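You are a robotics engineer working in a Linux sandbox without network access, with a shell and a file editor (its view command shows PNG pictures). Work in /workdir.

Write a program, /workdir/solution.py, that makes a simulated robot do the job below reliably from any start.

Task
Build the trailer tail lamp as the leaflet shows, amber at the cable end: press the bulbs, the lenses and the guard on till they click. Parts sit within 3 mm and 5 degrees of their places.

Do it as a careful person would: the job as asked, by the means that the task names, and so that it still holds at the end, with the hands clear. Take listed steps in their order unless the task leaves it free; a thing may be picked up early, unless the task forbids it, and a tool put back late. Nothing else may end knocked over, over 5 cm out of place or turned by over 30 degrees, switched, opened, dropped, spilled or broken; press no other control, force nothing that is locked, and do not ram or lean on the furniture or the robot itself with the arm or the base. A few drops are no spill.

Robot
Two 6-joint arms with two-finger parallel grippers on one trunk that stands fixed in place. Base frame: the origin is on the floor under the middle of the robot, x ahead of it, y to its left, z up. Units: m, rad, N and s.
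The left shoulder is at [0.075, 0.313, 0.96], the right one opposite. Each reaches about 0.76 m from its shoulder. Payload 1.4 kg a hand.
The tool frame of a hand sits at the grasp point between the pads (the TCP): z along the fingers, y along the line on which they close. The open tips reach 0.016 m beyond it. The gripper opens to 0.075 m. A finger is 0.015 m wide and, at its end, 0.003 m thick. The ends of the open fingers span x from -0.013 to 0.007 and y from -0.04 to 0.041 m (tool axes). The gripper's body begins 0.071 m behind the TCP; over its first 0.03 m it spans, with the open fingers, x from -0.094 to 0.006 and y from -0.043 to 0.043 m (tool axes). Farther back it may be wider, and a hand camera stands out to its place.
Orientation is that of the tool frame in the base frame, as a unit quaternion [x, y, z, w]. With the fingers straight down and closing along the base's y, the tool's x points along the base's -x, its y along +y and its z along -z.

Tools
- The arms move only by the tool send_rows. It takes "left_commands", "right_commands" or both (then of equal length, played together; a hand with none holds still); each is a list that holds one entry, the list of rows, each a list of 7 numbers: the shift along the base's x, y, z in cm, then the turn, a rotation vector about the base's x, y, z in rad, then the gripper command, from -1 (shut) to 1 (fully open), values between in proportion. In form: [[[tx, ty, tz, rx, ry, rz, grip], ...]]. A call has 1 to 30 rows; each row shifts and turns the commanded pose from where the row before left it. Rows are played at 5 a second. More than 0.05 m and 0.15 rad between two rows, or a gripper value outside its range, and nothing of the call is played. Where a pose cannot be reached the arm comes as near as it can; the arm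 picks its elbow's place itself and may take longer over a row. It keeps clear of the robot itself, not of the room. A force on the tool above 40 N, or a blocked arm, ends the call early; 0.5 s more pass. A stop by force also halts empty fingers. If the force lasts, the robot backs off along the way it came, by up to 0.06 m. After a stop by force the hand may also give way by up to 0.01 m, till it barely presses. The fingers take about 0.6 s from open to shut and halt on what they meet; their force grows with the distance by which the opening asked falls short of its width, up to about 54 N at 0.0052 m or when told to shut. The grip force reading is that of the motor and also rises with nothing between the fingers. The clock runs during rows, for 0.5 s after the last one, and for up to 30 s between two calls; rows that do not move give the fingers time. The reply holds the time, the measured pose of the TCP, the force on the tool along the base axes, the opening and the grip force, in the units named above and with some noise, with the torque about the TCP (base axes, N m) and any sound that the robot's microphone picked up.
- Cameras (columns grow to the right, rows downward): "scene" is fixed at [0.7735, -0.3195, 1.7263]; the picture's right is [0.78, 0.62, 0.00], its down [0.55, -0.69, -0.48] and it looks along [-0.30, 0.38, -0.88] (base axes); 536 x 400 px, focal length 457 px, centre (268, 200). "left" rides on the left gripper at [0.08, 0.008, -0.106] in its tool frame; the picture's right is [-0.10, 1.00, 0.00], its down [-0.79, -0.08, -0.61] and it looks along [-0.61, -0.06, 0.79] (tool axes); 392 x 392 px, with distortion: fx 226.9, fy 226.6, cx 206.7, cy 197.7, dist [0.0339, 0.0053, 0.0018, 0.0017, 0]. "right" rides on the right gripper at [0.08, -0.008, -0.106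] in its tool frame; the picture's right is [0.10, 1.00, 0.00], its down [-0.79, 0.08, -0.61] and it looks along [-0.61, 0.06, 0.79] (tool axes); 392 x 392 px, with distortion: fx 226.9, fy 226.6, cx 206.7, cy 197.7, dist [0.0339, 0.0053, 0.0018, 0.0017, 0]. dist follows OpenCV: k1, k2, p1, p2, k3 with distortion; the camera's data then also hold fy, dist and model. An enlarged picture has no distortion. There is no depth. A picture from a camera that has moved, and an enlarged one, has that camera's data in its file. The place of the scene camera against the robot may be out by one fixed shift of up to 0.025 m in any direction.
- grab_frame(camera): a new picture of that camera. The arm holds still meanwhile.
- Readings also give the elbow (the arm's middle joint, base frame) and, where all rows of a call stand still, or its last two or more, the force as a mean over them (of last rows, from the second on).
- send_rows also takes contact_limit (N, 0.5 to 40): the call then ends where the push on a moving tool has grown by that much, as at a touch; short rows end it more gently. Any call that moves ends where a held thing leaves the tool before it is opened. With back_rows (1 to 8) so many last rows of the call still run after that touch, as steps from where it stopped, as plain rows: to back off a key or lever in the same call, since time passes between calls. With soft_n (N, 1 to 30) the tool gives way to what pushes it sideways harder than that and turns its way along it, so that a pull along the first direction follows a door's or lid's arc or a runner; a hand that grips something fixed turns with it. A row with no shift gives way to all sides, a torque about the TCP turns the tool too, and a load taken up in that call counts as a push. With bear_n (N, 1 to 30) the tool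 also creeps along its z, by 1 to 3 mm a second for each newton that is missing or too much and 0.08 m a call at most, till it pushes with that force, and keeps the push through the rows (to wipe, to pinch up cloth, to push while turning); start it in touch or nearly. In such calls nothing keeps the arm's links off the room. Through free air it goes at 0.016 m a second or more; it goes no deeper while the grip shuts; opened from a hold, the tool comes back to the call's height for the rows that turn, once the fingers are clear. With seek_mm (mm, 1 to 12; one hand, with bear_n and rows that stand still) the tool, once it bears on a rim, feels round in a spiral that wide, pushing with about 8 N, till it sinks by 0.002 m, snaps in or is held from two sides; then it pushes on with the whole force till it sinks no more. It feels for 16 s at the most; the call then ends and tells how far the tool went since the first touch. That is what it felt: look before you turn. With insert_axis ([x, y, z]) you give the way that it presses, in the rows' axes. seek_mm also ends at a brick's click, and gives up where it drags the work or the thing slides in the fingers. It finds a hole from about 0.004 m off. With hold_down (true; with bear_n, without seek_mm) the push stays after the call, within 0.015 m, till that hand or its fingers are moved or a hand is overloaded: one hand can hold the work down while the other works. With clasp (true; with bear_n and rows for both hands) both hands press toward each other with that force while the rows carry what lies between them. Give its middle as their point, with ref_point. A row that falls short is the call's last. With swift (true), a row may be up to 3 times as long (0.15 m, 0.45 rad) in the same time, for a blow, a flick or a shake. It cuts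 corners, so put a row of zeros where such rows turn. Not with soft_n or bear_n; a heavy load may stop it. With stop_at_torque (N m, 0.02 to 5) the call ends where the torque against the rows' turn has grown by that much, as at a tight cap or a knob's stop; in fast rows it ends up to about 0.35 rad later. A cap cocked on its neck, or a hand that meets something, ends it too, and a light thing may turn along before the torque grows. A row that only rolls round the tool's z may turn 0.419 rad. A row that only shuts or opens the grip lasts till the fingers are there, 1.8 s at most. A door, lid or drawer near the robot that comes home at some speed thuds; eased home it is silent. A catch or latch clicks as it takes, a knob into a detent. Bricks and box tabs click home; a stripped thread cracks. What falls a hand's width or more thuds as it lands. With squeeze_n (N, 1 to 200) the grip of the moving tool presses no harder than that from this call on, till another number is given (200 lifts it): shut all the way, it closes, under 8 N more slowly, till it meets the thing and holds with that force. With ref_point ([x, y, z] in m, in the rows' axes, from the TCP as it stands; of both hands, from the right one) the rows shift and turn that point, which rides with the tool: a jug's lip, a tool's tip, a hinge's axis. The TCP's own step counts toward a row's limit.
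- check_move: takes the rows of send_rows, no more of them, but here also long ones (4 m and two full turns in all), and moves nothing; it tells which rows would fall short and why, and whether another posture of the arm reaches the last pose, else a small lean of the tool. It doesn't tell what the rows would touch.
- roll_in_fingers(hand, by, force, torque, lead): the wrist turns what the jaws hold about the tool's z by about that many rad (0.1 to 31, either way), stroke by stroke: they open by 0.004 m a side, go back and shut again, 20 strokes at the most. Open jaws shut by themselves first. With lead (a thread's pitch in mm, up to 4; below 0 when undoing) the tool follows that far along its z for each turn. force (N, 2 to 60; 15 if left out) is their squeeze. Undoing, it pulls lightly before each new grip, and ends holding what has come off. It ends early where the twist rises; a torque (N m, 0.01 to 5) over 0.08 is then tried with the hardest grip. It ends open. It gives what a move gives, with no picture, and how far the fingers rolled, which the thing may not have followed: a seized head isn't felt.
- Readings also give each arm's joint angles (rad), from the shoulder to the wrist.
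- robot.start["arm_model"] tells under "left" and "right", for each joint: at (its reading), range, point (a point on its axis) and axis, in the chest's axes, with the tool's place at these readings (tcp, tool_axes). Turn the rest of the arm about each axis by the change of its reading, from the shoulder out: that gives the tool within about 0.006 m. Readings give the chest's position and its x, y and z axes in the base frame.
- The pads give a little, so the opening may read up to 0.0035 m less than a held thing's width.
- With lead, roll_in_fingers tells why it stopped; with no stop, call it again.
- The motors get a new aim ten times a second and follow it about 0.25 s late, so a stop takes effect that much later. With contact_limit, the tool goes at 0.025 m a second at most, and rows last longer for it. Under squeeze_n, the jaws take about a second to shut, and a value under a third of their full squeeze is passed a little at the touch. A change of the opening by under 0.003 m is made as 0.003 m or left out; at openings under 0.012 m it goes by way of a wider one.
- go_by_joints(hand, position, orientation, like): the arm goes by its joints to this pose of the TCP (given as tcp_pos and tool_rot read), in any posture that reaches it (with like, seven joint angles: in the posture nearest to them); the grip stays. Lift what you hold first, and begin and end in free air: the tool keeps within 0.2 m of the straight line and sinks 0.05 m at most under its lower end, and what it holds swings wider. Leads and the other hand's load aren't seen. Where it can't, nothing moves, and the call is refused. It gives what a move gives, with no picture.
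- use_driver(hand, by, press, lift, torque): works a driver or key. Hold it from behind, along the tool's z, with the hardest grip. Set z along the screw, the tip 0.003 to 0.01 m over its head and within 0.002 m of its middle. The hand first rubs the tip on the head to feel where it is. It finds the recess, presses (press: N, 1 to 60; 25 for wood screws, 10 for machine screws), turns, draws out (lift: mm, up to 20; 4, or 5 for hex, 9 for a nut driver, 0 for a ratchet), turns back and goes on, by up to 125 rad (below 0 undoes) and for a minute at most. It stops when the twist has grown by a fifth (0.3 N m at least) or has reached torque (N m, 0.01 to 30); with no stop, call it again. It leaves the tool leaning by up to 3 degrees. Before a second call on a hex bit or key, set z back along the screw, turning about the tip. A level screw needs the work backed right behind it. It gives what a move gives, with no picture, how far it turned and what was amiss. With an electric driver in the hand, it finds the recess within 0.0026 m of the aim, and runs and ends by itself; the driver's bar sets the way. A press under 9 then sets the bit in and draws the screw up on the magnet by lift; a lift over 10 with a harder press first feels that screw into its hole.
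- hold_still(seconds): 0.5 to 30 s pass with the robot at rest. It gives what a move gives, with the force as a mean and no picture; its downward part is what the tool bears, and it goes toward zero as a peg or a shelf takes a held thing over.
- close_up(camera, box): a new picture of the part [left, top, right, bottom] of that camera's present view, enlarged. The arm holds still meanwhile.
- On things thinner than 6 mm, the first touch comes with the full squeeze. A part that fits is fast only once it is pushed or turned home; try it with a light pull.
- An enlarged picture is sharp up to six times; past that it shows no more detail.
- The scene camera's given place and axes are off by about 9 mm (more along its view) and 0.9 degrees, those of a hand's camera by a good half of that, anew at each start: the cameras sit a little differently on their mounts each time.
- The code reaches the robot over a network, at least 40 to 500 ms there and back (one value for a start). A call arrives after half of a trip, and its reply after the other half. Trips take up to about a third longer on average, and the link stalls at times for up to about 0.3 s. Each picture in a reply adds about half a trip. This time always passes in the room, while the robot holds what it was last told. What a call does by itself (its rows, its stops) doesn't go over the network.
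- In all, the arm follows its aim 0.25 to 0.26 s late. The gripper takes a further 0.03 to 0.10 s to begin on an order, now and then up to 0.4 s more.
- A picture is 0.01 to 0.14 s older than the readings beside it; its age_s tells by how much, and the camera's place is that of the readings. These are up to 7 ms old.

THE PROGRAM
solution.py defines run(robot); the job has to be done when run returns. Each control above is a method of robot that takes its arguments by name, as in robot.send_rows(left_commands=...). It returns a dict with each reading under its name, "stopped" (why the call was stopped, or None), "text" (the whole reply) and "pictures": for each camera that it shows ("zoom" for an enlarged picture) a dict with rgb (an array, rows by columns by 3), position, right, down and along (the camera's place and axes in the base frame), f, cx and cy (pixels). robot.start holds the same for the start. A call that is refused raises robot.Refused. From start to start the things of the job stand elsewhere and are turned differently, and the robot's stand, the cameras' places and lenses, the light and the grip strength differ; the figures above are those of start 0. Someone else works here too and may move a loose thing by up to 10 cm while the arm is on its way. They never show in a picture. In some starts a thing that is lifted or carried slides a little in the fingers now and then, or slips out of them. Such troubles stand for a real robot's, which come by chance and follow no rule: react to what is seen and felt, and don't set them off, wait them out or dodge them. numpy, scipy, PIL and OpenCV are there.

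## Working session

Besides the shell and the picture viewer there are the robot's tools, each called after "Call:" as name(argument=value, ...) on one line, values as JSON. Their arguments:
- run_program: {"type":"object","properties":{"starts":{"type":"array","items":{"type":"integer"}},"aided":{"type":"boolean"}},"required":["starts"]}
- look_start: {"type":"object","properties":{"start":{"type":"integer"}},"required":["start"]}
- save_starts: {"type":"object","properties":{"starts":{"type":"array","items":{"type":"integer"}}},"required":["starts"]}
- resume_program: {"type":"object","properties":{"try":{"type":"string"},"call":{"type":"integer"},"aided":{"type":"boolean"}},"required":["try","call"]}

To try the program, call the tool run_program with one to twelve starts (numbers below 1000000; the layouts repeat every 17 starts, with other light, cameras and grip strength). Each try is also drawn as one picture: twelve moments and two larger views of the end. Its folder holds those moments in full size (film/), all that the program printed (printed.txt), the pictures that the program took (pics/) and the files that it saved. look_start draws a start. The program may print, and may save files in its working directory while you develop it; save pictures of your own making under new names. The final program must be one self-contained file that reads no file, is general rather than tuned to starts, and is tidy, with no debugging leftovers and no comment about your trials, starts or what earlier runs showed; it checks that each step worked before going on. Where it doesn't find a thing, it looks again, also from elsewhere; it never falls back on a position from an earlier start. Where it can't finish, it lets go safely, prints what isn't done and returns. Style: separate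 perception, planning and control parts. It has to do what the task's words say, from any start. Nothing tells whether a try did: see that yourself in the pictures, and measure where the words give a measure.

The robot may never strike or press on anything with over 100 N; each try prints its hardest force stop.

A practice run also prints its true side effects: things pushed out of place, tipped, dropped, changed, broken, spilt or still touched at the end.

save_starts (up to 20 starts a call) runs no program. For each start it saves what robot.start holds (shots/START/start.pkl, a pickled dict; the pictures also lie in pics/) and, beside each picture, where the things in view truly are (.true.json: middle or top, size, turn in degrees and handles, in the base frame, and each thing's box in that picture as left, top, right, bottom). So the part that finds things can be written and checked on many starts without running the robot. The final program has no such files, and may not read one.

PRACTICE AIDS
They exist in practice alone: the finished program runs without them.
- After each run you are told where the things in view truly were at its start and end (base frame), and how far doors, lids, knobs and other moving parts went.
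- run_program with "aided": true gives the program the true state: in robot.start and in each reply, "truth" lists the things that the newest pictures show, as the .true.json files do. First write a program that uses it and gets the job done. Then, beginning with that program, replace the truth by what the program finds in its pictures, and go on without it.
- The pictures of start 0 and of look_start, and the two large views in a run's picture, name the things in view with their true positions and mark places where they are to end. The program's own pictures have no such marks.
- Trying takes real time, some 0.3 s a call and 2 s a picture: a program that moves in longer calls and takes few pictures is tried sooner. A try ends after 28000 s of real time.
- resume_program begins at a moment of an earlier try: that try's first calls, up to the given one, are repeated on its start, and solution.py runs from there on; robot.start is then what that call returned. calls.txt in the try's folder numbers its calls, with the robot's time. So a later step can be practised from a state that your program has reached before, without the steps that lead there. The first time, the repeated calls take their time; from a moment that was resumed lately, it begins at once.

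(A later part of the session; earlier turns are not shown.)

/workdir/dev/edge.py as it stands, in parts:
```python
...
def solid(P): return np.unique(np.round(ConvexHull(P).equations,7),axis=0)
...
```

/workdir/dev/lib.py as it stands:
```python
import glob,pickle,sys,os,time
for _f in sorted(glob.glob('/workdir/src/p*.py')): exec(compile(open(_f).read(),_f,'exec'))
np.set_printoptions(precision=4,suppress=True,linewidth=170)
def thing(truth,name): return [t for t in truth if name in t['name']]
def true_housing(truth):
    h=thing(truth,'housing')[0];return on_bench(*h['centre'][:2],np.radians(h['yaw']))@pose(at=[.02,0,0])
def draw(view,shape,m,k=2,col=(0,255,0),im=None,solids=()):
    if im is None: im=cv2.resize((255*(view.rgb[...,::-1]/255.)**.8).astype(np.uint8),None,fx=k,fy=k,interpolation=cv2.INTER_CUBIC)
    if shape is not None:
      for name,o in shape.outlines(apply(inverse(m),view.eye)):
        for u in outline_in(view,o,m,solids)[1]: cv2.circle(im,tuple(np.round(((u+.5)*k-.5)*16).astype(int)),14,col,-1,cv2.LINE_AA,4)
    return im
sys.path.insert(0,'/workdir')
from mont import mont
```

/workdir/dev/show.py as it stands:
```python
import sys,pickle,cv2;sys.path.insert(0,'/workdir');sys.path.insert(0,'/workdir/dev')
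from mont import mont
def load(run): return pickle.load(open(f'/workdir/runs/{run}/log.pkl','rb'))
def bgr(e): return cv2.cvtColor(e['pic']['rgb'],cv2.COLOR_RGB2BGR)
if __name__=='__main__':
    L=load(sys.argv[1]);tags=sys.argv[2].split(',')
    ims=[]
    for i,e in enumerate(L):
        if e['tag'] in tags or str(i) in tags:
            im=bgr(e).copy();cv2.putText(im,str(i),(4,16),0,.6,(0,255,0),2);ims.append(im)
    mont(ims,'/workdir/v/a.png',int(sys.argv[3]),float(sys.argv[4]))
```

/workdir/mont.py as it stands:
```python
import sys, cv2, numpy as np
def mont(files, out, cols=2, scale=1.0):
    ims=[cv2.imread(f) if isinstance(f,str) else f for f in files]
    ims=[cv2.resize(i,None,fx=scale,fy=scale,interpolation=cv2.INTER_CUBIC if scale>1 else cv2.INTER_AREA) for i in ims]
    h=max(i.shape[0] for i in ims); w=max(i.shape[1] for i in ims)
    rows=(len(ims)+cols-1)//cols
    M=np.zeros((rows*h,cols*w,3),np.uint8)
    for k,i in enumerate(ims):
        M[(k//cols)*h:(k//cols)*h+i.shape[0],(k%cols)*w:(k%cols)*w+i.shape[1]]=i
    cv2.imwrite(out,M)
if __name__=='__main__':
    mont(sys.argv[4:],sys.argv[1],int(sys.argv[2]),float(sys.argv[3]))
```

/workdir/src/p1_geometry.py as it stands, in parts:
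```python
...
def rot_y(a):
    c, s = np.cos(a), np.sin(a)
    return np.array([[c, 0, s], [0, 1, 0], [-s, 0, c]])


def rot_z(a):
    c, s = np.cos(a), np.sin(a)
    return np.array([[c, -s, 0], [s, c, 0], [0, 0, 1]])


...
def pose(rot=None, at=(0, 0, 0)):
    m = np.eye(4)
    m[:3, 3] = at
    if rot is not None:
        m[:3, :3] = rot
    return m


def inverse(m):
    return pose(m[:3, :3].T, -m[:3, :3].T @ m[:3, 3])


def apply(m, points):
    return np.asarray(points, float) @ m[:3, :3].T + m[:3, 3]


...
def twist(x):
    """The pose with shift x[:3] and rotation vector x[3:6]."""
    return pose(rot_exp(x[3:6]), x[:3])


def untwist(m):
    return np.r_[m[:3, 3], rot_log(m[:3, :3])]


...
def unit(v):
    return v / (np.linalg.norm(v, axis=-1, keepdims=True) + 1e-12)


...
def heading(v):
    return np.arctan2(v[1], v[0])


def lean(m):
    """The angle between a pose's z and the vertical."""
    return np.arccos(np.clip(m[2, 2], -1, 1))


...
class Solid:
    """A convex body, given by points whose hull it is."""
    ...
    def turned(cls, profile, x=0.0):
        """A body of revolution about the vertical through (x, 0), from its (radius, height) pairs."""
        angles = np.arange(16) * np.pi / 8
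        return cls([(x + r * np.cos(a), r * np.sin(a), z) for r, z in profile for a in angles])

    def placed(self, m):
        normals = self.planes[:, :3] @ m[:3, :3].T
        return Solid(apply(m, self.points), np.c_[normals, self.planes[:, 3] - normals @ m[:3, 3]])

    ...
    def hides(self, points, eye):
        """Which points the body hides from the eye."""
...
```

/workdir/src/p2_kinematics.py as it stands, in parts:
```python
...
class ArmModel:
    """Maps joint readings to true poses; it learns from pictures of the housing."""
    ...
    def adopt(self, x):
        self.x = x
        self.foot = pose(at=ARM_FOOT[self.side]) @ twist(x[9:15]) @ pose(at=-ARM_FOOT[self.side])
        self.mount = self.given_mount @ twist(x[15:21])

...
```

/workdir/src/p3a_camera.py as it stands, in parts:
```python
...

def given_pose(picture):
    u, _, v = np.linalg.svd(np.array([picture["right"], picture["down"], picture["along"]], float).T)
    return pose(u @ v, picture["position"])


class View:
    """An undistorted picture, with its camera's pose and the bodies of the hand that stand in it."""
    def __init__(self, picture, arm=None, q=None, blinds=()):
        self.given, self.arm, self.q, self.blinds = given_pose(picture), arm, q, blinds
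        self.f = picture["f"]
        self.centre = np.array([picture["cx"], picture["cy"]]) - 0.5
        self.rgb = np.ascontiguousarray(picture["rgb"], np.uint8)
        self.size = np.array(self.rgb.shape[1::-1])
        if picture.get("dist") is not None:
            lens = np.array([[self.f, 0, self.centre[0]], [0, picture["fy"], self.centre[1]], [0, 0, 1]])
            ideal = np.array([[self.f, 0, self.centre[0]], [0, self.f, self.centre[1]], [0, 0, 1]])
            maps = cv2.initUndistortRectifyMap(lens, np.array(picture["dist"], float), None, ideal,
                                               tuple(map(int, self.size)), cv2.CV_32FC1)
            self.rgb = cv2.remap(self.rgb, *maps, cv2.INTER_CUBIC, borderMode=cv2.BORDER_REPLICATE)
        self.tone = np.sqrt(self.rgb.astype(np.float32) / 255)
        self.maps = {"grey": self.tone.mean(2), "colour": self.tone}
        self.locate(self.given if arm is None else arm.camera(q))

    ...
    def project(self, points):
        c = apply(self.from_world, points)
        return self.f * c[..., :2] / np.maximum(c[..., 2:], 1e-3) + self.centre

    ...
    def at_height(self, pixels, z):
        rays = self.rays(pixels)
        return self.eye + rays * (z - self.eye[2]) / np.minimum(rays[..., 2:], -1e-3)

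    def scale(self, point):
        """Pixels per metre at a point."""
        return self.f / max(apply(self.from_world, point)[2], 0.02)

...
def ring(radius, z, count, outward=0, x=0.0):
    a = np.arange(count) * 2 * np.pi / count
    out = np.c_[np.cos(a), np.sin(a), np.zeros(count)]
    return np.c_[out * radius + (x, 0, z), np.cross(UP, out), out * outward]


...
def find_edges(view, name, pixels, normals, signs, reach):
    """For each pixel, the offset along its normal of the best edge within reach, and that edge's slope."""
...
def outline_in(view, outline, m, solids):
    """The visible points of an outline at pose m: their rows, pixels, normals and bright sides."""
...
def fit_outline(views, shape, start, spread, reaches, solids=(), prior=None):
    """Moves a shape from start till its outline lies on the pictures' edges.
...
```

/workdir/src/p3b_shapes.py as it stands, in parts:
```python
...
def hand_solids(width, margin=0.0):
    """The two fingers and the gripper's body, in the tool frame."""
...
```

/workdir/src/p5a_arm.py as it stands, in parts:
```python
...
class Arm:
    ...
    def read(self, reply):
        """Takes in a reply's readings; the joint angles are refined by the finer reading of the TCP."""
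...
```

View /workdir/v/a.png

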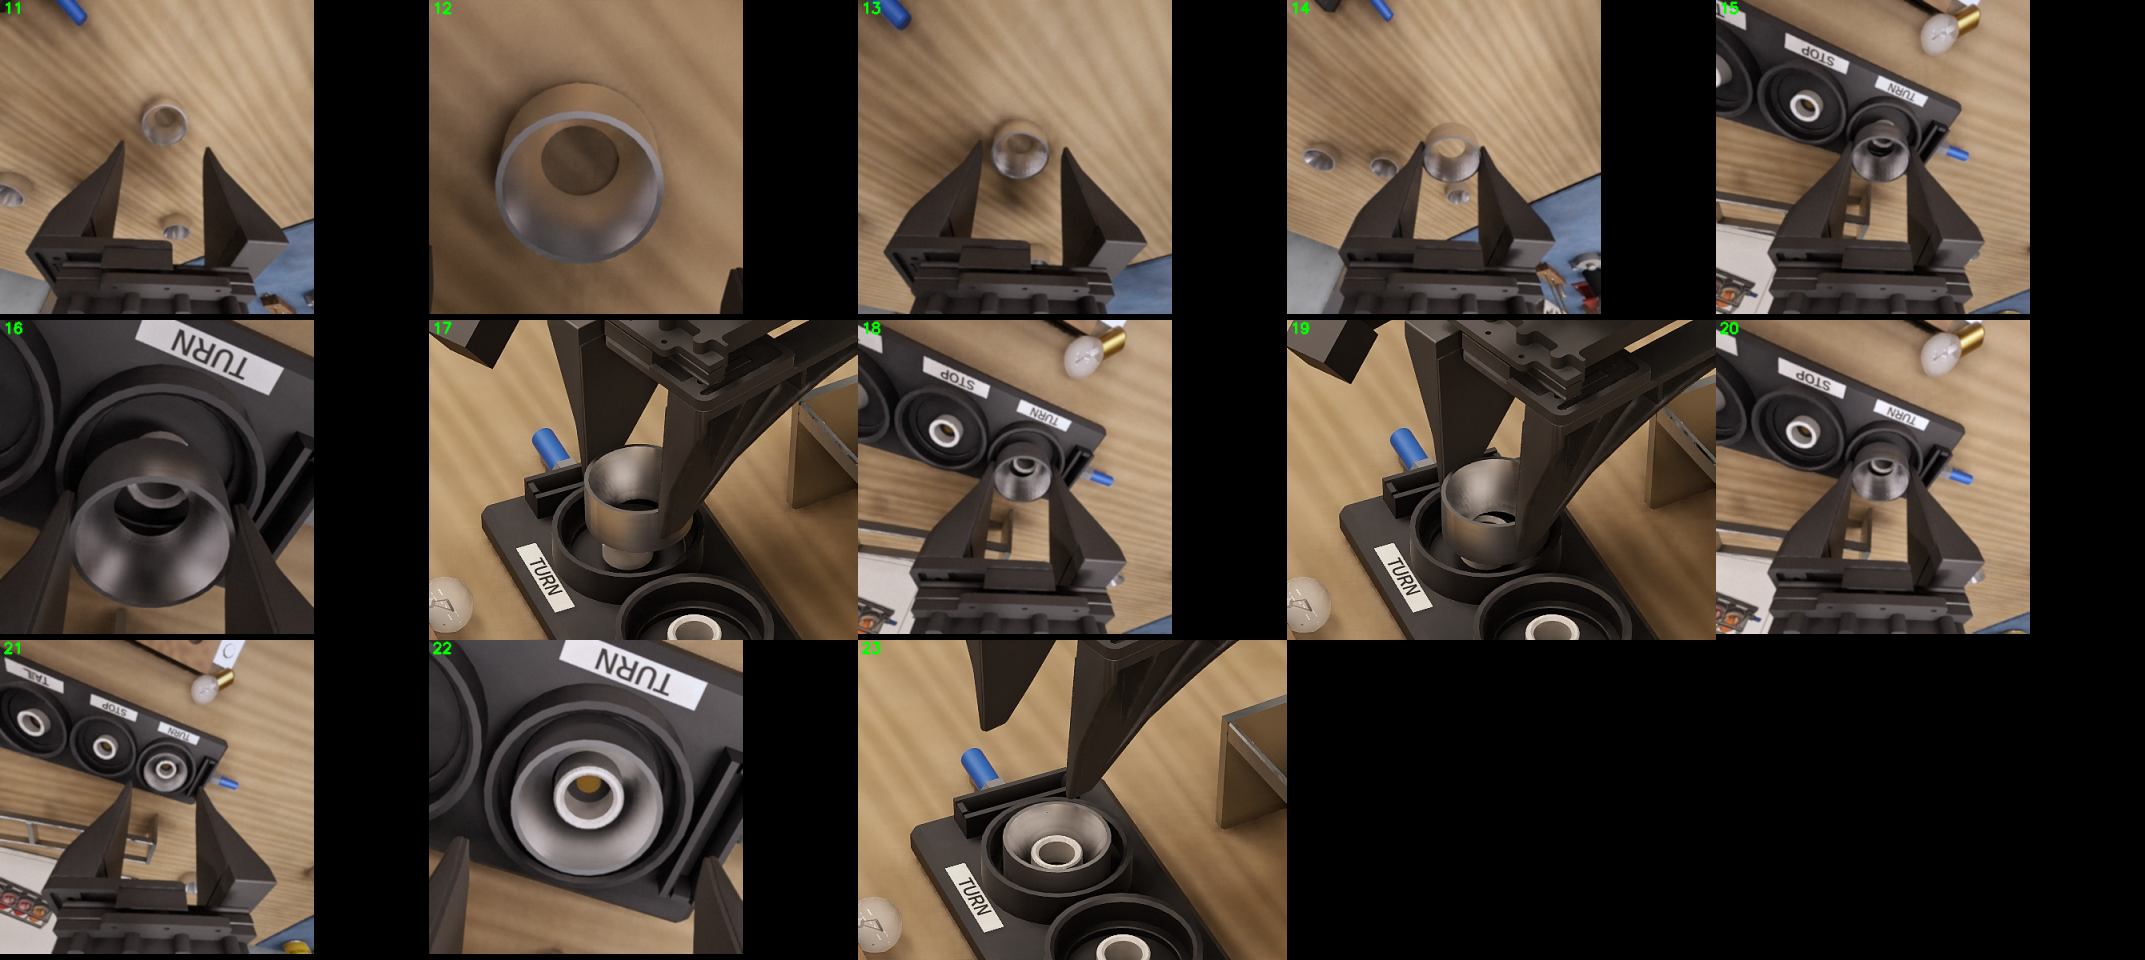

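```bash
cd /workdir && tail -55 runs/007_start1/calls.txt | cut -c1-200 | head -32; python3 dev/show.py 007_start1 l_prez,l_at,l_held,l_hover,l_hoverz,l_down,l_after,l_afterz,l_s,b_prez,b_pre,g,gz 6 0.7
```

```text
79 148.2 s send_rows
80 150.4 s send_rows
81 150.7 s grab_frame
82 151.1 s close_up
83 151.5 s close_up
84 152.8 s send_rows
85 153.8 s send_rows
86 154.8 s send_rows
87 155.8 s send_rows
88 156.8 s send_rows
89 157.8 s send_rows
90 158.7 s send_rows
91 159.7 s send_rows
92 160.7 s send_rows
93 161.7 s send_rows
94 162.7 s send_rows
95 163.8 s send_rows
96 164.8 s send_rows
97 165.7 s send_rows
98 166.7 s send_rows
99 167.7 s send_rows
100 168.0 s grab_frame
101 168.4 s close_up
102 169.6 s send_rows
103 170.7 s send_rows
104 173.7 s send_rows
105 174.0 s grab_frame
106 174.4 s close_up
107 174.8 s close_up
108 176.5 s send_rows
109 178.8 s send_rows
110 179.1 s grab_frame
```

View /workdir/v/a.png

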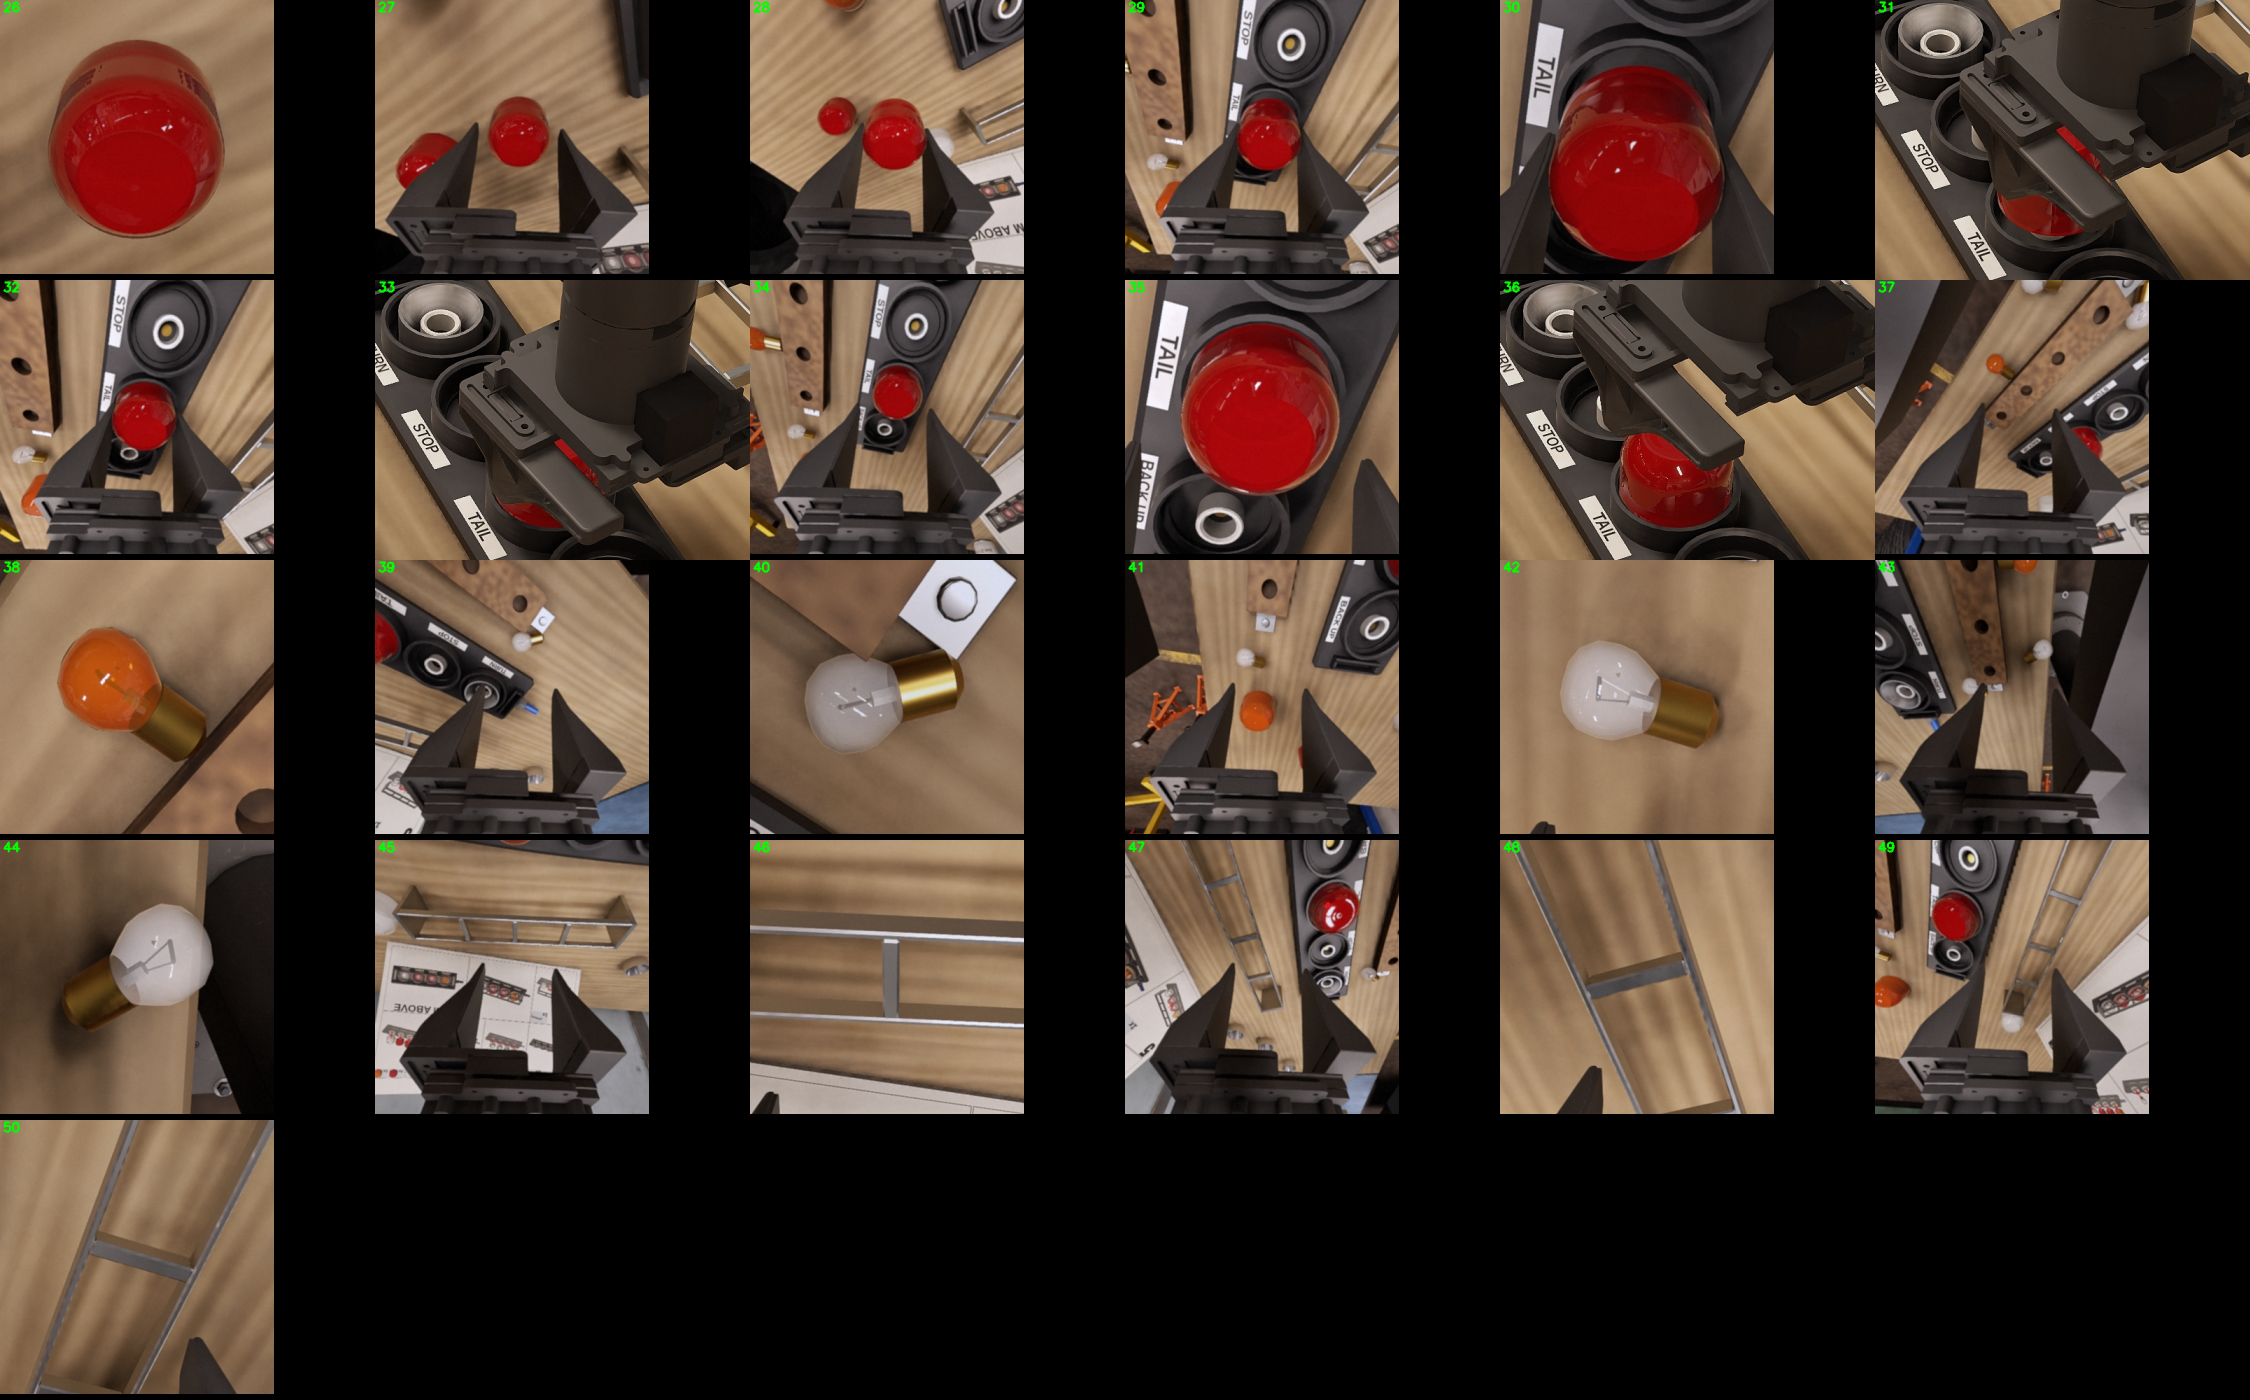

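```bash
cd /workdir && cat > src/p3c_parts.py <<'E'

def contour(profile, eye, step=0.002):
    """Where a body of revolution, given by (radius, height) pairs from bottom to top, turns from the eye."""
    profile = np.array(profile)
    way = np.r_[0, np.cumsum(np.linalg.norm(np.diff(profile, axis=0), axis=1))]
    slopes = unit(np.diff(profile, axis=0))
    marks = np.arange(step / 2, way[-1], step)
    r, z = (np.interp(marks, way, column) for column in profile.T)
    middles = (way[1:] + way[:-1]) / 2
    n_r, n_z = unit(np.c_[np.interp(marks, middles, slopes[:, 1]), -np.interp(marks, middles, slopes[:, 0])]).T
    cosine = (r - n_z * (eye[2] - z) / np.maximum(n_r, 1e-6)) / (np.hypot(*eye[:2]) + 1e-9)
    keep = np.abs(cosine) < 1
    angle = heading(eye) + np.r_[np.arccos(cosine[keep]), -np.arccos(cosine[keep])]
    r, z, n_r, n_z = (np.tile(v[keep], 2)[:, None] for v in (r, z, n_r, n_z))
    out = np.c_[np.cos(angle), np.sin(angle), 0 * angle]
    points, normals = out * r + UP * z, out * n_r + UP * n_z
    return np.c_[points, unit(np.cross(normals, eye - points)), -normals]


def facing(outline, eye, least=0.0):
    """The points of a ring that lie on the eye's side of its axis."""
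    out = unit(outline[:, :3] * (1, 1, 0))
    return outline[(unit(eye - outline[:, :3]) * out).sum(1) > least]


def unhidden(outline, solid, eye):
    return outline[~solid.hides(outline[:, :3], eye)]


class Reflector:
    """Its origin is in the middle of its foot."""
    RADIUS, HEIGHT = 0.023, 0.022
    contrast = 0.02
    solids = [Solid.turned([(RADIUS, 0), (RADIUS, HEIGHT)])]

    def outlines(self, eye):
        hole = ring(0.0125, 0.0, 24)
        through = hole[:, :3] + (eye - hole[:, :3]) * self.HEIGHT / max(eye[2], 0.03)
        return [("colour", np.r_[ring(self.RADIUS, self.HEIGHT, 48), ring(0.0212, self.HEIGHT, 48),
                                 facing(ring(self.RADIUS, 0, 32), eye), hole[np.hypot(*through.T[:2]) < 0.02]])]


class Lens:
    """Its origin is in the middle of its foot."""
    RADIUS, HEIGHT = 0.028, 0.046
    PROFILE = [(0.028, 0), (0.028, 0.028), (0.0275, 0.033), (0.0255, 0.038), (0.0222, 0.043), (0.018, 0.046)]
    contrast = 0.02
    solids = [Solid.turned(PROFILE)]

    def outlines(self, eye):
        return [("colour", np.r_[contour(self.PROFILE, eye, 0.0015), facing(ring(self.RADIUS, 0, 64), eye),
                                 ring(0.018, self.HEIGHT, 32)])]


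class Bulb:
    """Its origin is in the middle of its globe; z runs from the cap to the crown."""
    RADIUS, FOOT = 0.012, -0.028
    CAP = [(0.0075, -0.026), (0.0075, -0.0125)]
    GLOBE = [(0.0075, -0.0125), (0.0105, -0.0065), (0.012, -0.001), (0.0112, 0.0045), (0.0085, 0.009), (0.004, 0.0115),
             (0, 0.012)]
    contrast = 0.02
    solids = [Solid.turned([(0.0045, FOOT)] + CAP), Solid.turned(GLOBE)]

    def outlines(self, eye):
        cap = np.r_[contour([(0.0045, self.FOOT)] + self.CAP, eye, 0.001), facing(ring(0.0075, -0.026, 24), eye)]
        return [("colour", np.r_[contour(self.GLOBE, eye, 0.0008), unhidden(cap, self.solids[1], eye),
                                 facing(ring(0.0075, -0.0125, 24), eye)])]
E
cat >> dev/lib.py <<'E'
def load(run): return pickle.load(open(f'/workdir/runs/{run}/log.pkl','rb'))
def view_of(e):
    if e['cam']=='scene': return View(e['pic'])
    M=ArmModel(e['cam'],e['mount']);M.adopt(e['x'])
    return View(e['pic'],M,e['q'],[s.placed(inverse(M.mount)) for s in hand_solids(e['width'],.002)])
def nearest(truth,name,p): return min(thing(truth,name),key=lambda t:np.linalg.norm(np.array(t['centre'])-p))
def lying(c,az,tilt=np.radians(79)):
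    "globe centre pose for a bulb with middle c whose cap points to az"
    R=rot_z(az)@rot_y(-tilt);return pose(R,np.array(c)+R[:,2]*.008)
E
cat > dev/t9.py <<'E'
from lib import *
L=load('007_start1');ims=[]
for i in (38,40,42,44):
    v=view_of(L[i]);t=nearest(L[i]['truth'],'bulb',v.at_height(v.size/2,.75));S=Bulb()
    F=max((fit_outline([v],S,lying(t['centre'],az),[.004]*3+[.3,.3,.001],(.003,.002,.001,.0007)) for az in np.arange(12)*np.pi/6),key=lambda F:F.support)
    print(t['yaw'],np.degrees(heading(-F.pose[:3,2])),np.degrees(lean(F.pose)),F.support,(apply(F.pose,[0,0,-.008])-t['centre'])*1000);ims.append(draw(v,S,F.pose))
for i,S,n in ((26,Lens(),'lens'),(35,Lens(),'lens'),(12,Reflector(),'refl'),(22,Reflector(),'refl')):
    v=view_of(L[i]);t=nearest(L[i]['truth'],n,v.at_height(v.size/2,.77));m=pose(at=np.array(t['centre'])-UP*S.HEIGHT/2)
    F=fit_outline([v],S,m,[.004]*3+[.01,.01,.001],(.004,.003,.002,.001,.0007));print(F.support,untwist(inverse(m)@F.pose)*1000);ims.append(draw(v,S,F.pose))
mont(ims,'/workdir/v/a.png',4,.7)
E
export OMP_NUM_THREADS=1; cd dev && python3 t9.py
```

```text
55.0 2.5170379467186526 84.69390208934568 0.6739130434782609 [-0.4172 -2.2789 -4.3871]
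-170.0 134.58017814097838 77.25985574132615 0.6060606060606061 [ 1.7168 -1.31   -2.9987]
-70.0 -6.4706537432015265 83.50062569346731 0.5869565217391305 [ 0.0327  0.1976 -0.5277]
89.0 32.65550552692816 82.0496724261251 0.5606060606060606 [ 0.1193 -0.4358 -3.0356]
0.8771929824561403 [  2.6672  -2.0043   1.7324  -6.6553 -10.8525   0.0004]
0.7610619469026548 [-1.8228  1.0921  0.7068  5.5972 -0.0466  0.0001]
0.8267716535433071 [ 3.9838  1.2429  3.6961  1.2382  0.8834 -0.0004]
0.8267716535433071 [-0.9113  0.3284  2.3388  3.3125 -2.0514  0.    ]
```

View /workdir/v/a.png

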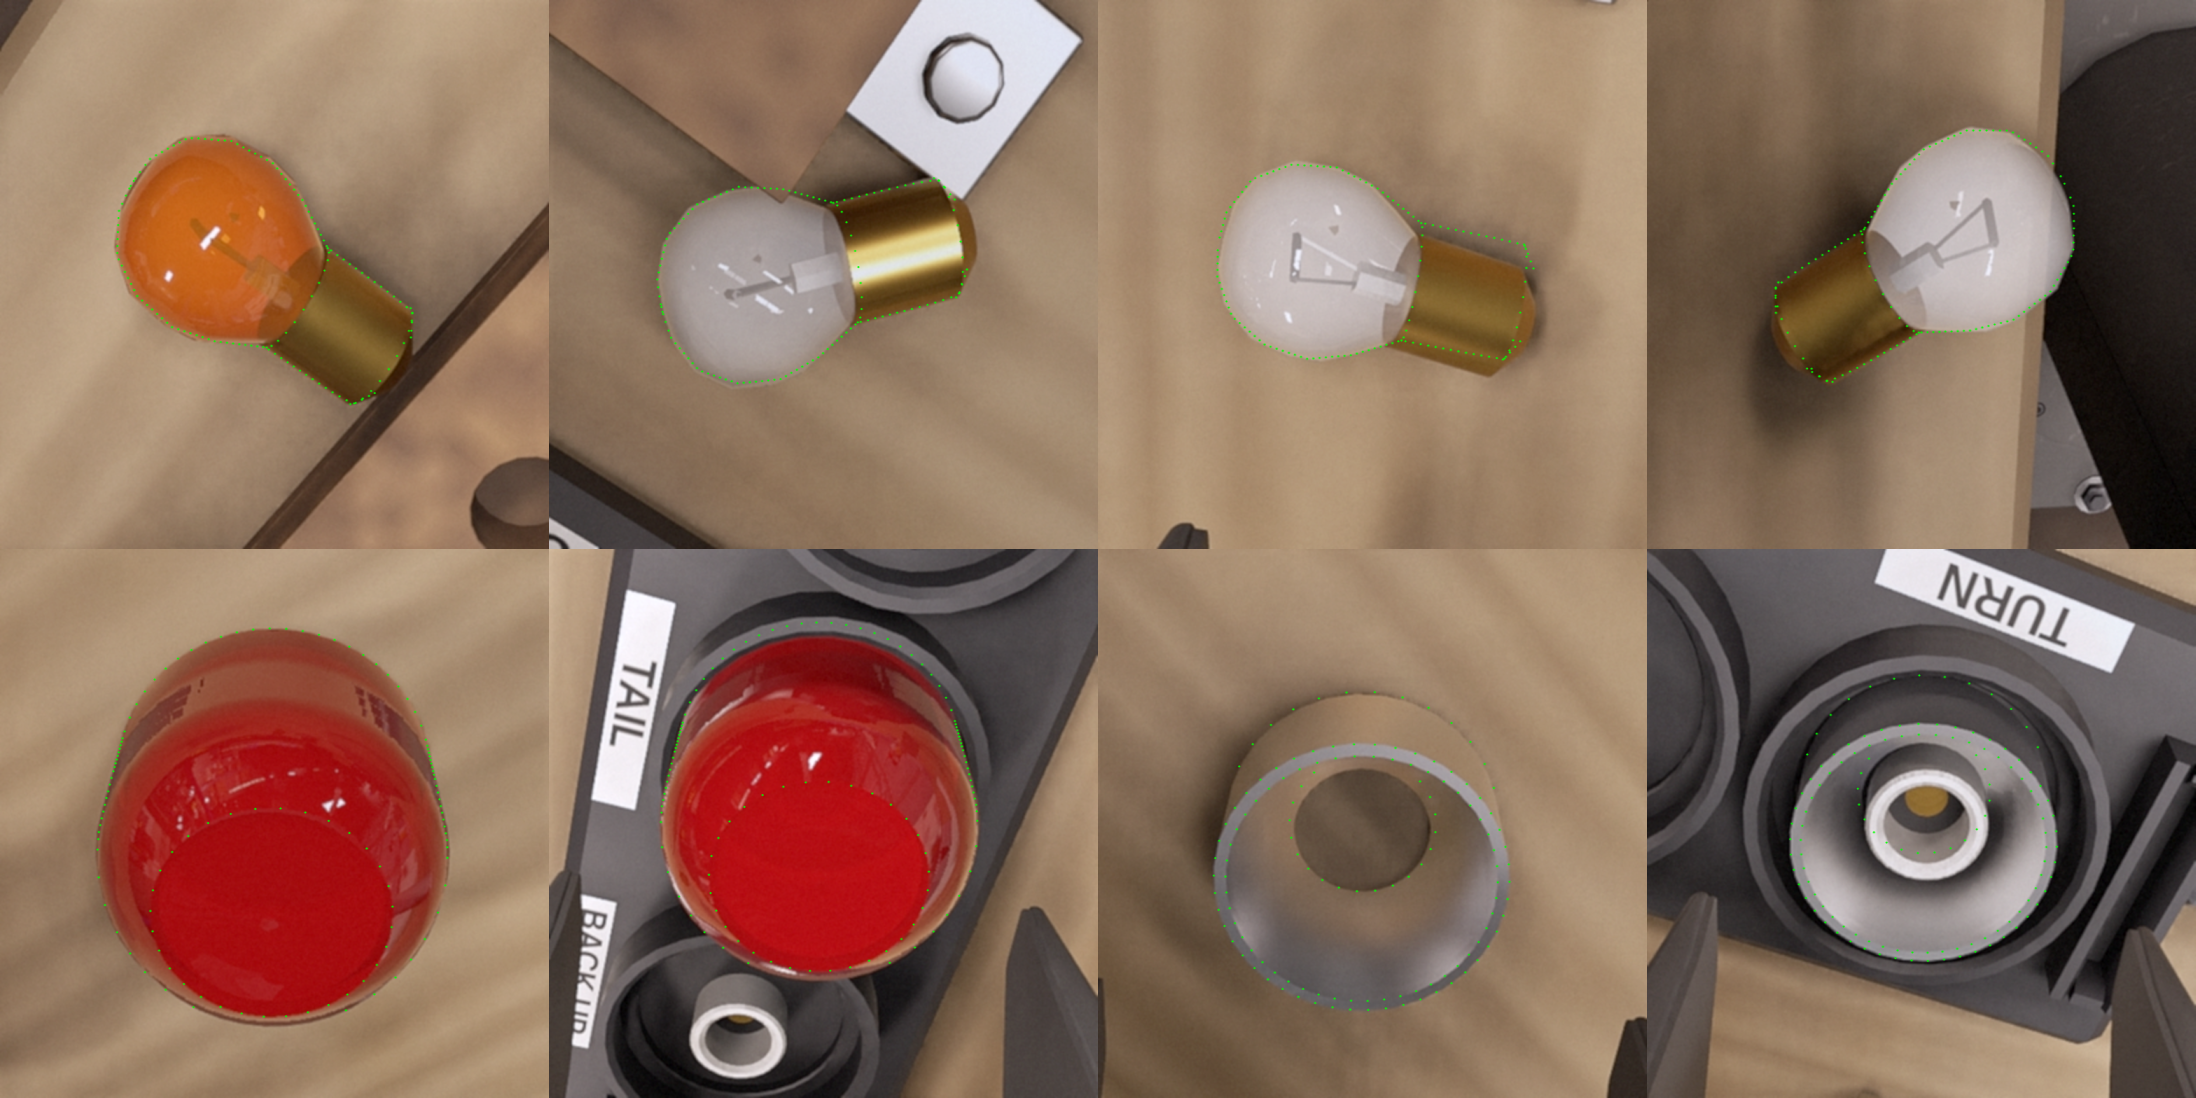

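```bash
cd /workdir && python3 - <<'E'
import re
s=open('src/p3a_camera.py').read()
s=s.replace('''        self.tone = np.sqrt(self.rgb.astype(np.float32) / 255)
        self.maps = {"grey": self.tone.mean(2), "colour": self.tone}
''','''        light = np.log(self.rgb.astype(np.float32) + 20)
        self.maps = {"grey": np.sqrt(self.rgb.astype(np.float32) / 255).mean(2), "colour": light @ HUE_AXES}
''')
s=s.replace('''

def given_pose''','''
# From the logarithms of red, green and blue to redness, blueness and (with less weight) brightness.
HUE_AXES = np.float32([[0.5, -0.25, 0.06], [-0.5, -0.25, 0.06], [0, 0.5, 0.06]])


def given_pose''')
open('src/p3a_camera.py','w').write(s)
E
cat > dev/shapefit.py <<'E'
from lib import *
def shapefit(make,p0,sig,cases,spread,reaches=(.001,.0007,.0005,.0005),verbose=True):
    """make(p)->shape ; cases: list of [views,pose]"""
    p=np.array(p0,float);sig=np.array(sig,float)*np.ones(len(p))
    for reach in reaches:
        for c in cases: c[1]=fit_outline(c[0],make(p),c[1],spread,(reach,reach)).pose
        M=[]
        for k,(views,m) in enumerate(cases):
            for v in views:
                for name,o in make(p).outlines(apply(inverse(m),v.eye)):
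                    rows,px,n,sg=outline_in(v,o,m,());off,sl=find_edges(v,name,px,n,sg,max(1.5,reach*v.scale(m[:3,3])))
                    ok=sl>make(p).contrast*.5;M.append((k,v,name,(px+off[:,None]*n)[ok],n[ok]))
        def res(x):
            S=make(p0+x[:len(p)]*sig);out=[]
            for k,v,name,tg,n in M:
                m=cases[k][1]@twist(x[len(p)+6*k:len(p)+6*k+6]*spread)
                o=np.concatenate([o for nm,o in S.outlines(apply(inverse(m),v.eye)) if nm==name])
                px=v.project(apply(m,o[:,:3]));t=unit(v.project(apply(m,o[:,:3]+1e-4*o[:,3:6]))-px);nn=t[:,::-1]*(-1,1)
                d=np.linalg.norm(px[None]-tg[:,None],axis=2)+30*(1-np.abs(n@nn.T));j=d.argmin(1)
                e=((px[j]-tg)*nn[j]).sum(1)*np.sign((nn[j]*n).sum(1));out.append(e/(1+(e/.7)**2)**.25/.5)
            return np.concatenate(out+[x])
        x=least_squares(res,np.r_[(p-p0)/sig,np.zeros(6*len(cases))],diff_step=None,max_nfev=10).x
        p=p0+x[:len(p)]*sig
        for k,c in enumerate(cases): c[1]=c[1]@twist(x[len(p)+6*k:len(p)+6*k+6]*spread)
        if verbose: print(np.round(p,2),np.std(res(x)))
    return p
E
cat > dev/t10.py <<'E'
from shapefit import *
L=load('007_start1');ims=[];cases=[]
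def make(p):
    p=p/1000
    class B(Bulb):
        CAP=[(p[0],p[1]),(p[0],p[2])];GLOBE=[(p[0],p[2]),(p[3],p[4]),(.012,p[5]),(p[6],p[7]),(p[8],p[9]),(0,.012)]
        def outlines(s,eye):
            def seg(P):
                return np.concatenate([contour(P[i:i+2],eye,np.linalg.norm(np.subtract(P[i],P[i+1]))/6) for i in range(len(P)-1)])
            R=np.concatenate([ring(r,z,48) for r,z in s.GLOBE[1:-1]]+[ring(p[10],-.028,24),ring(p[0],p[1],48),ring(p[0],p[2],48)])
            # keep ring points that are on the hull
            c=R[:,:3]-eye;w=unit(-eye);u=unit(np.cross(w,UP));vv=np.cross(w,u);fl=np.c_[c@u,c@vv]/(c@w)[:,None]
            n=48*4;h=np.r_[ConvexHull(np.r_[fl[:n],fl[-48:]]).vertices];h=h[h<n];h2=ConvexHull(fl[n:]).vertices;h2=h2[h2<72]+n
            return [("colour",np.r_[seg([(p[10],-.028)]+s.CAP+s.GLOBE[1:-1]),R[h],R[h2],facing(ring(p[0],p[2],24),eye)])]
    return B()
for i,az in ((38,2),(40,134),(42,-14),(44,32)):
    v=view_of(L[i]);t=nearest(L[i]['truth'],'bulb',v.at_height(v.size/2,.75));S=Bulb()
    F=fit_outline([v],S,lying(t['centre'],np.radians(az)),[.004]*3+[.1,.1,.001],(.003,.002,.001,.0007));cases.append([[v],F.pose])
p0=np.array([7.3,-25,-12.5,10.8,-6,-1,11,5,7,10,4.5])
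p=shapefit(make,p0,1,cases,np.array([.004]*3+[.1,.1,.001]))
for c in cases: print(np.degrees(lean(c[1])),c[1][:3,3]);ims.append(draw(c[0][0],make(p),c[1],3))
mont(ims,'/workdir/v/a.png',2,.6)
E
export OMP_NUM_THREADS=1; cd dev && time python3 t10.py
```

```text
[  7.36 -25.94 -10.9   11.43  -3.44   0.65  11.27   5.88   7.97  10.1    5.07] 2.8661471062448696
[  7.38 -24.89  -9.68  11.41  -2.41   1.82  11.25   7.1    7.87  11.27   3.9 ] 2.851832203410335
[  7.38 -24.66  -9.47  11.4   -2.28   1.96  11.25   7.3    7.79  11.54   3.67] 1.3312540914357822
[  7.37 -24.85  -9.69  11.39  -2.57   1.7   11.26   7.08   7.71  11.36   3.98] 1.3304575946960921
81.04604169652019 [ 0.2141 -0.3106  0.746 ]
71.17948022343272 [ 0.2977 -0.1701  0.751 ]
73.23161571231918 [ 0.2459 -0.4417  0.7516]
73.24354940415668 [ 0.1947 -0.2199  0.7514]
real	0m11.117s
user	0m10.985s
sys	0m0.112s
```

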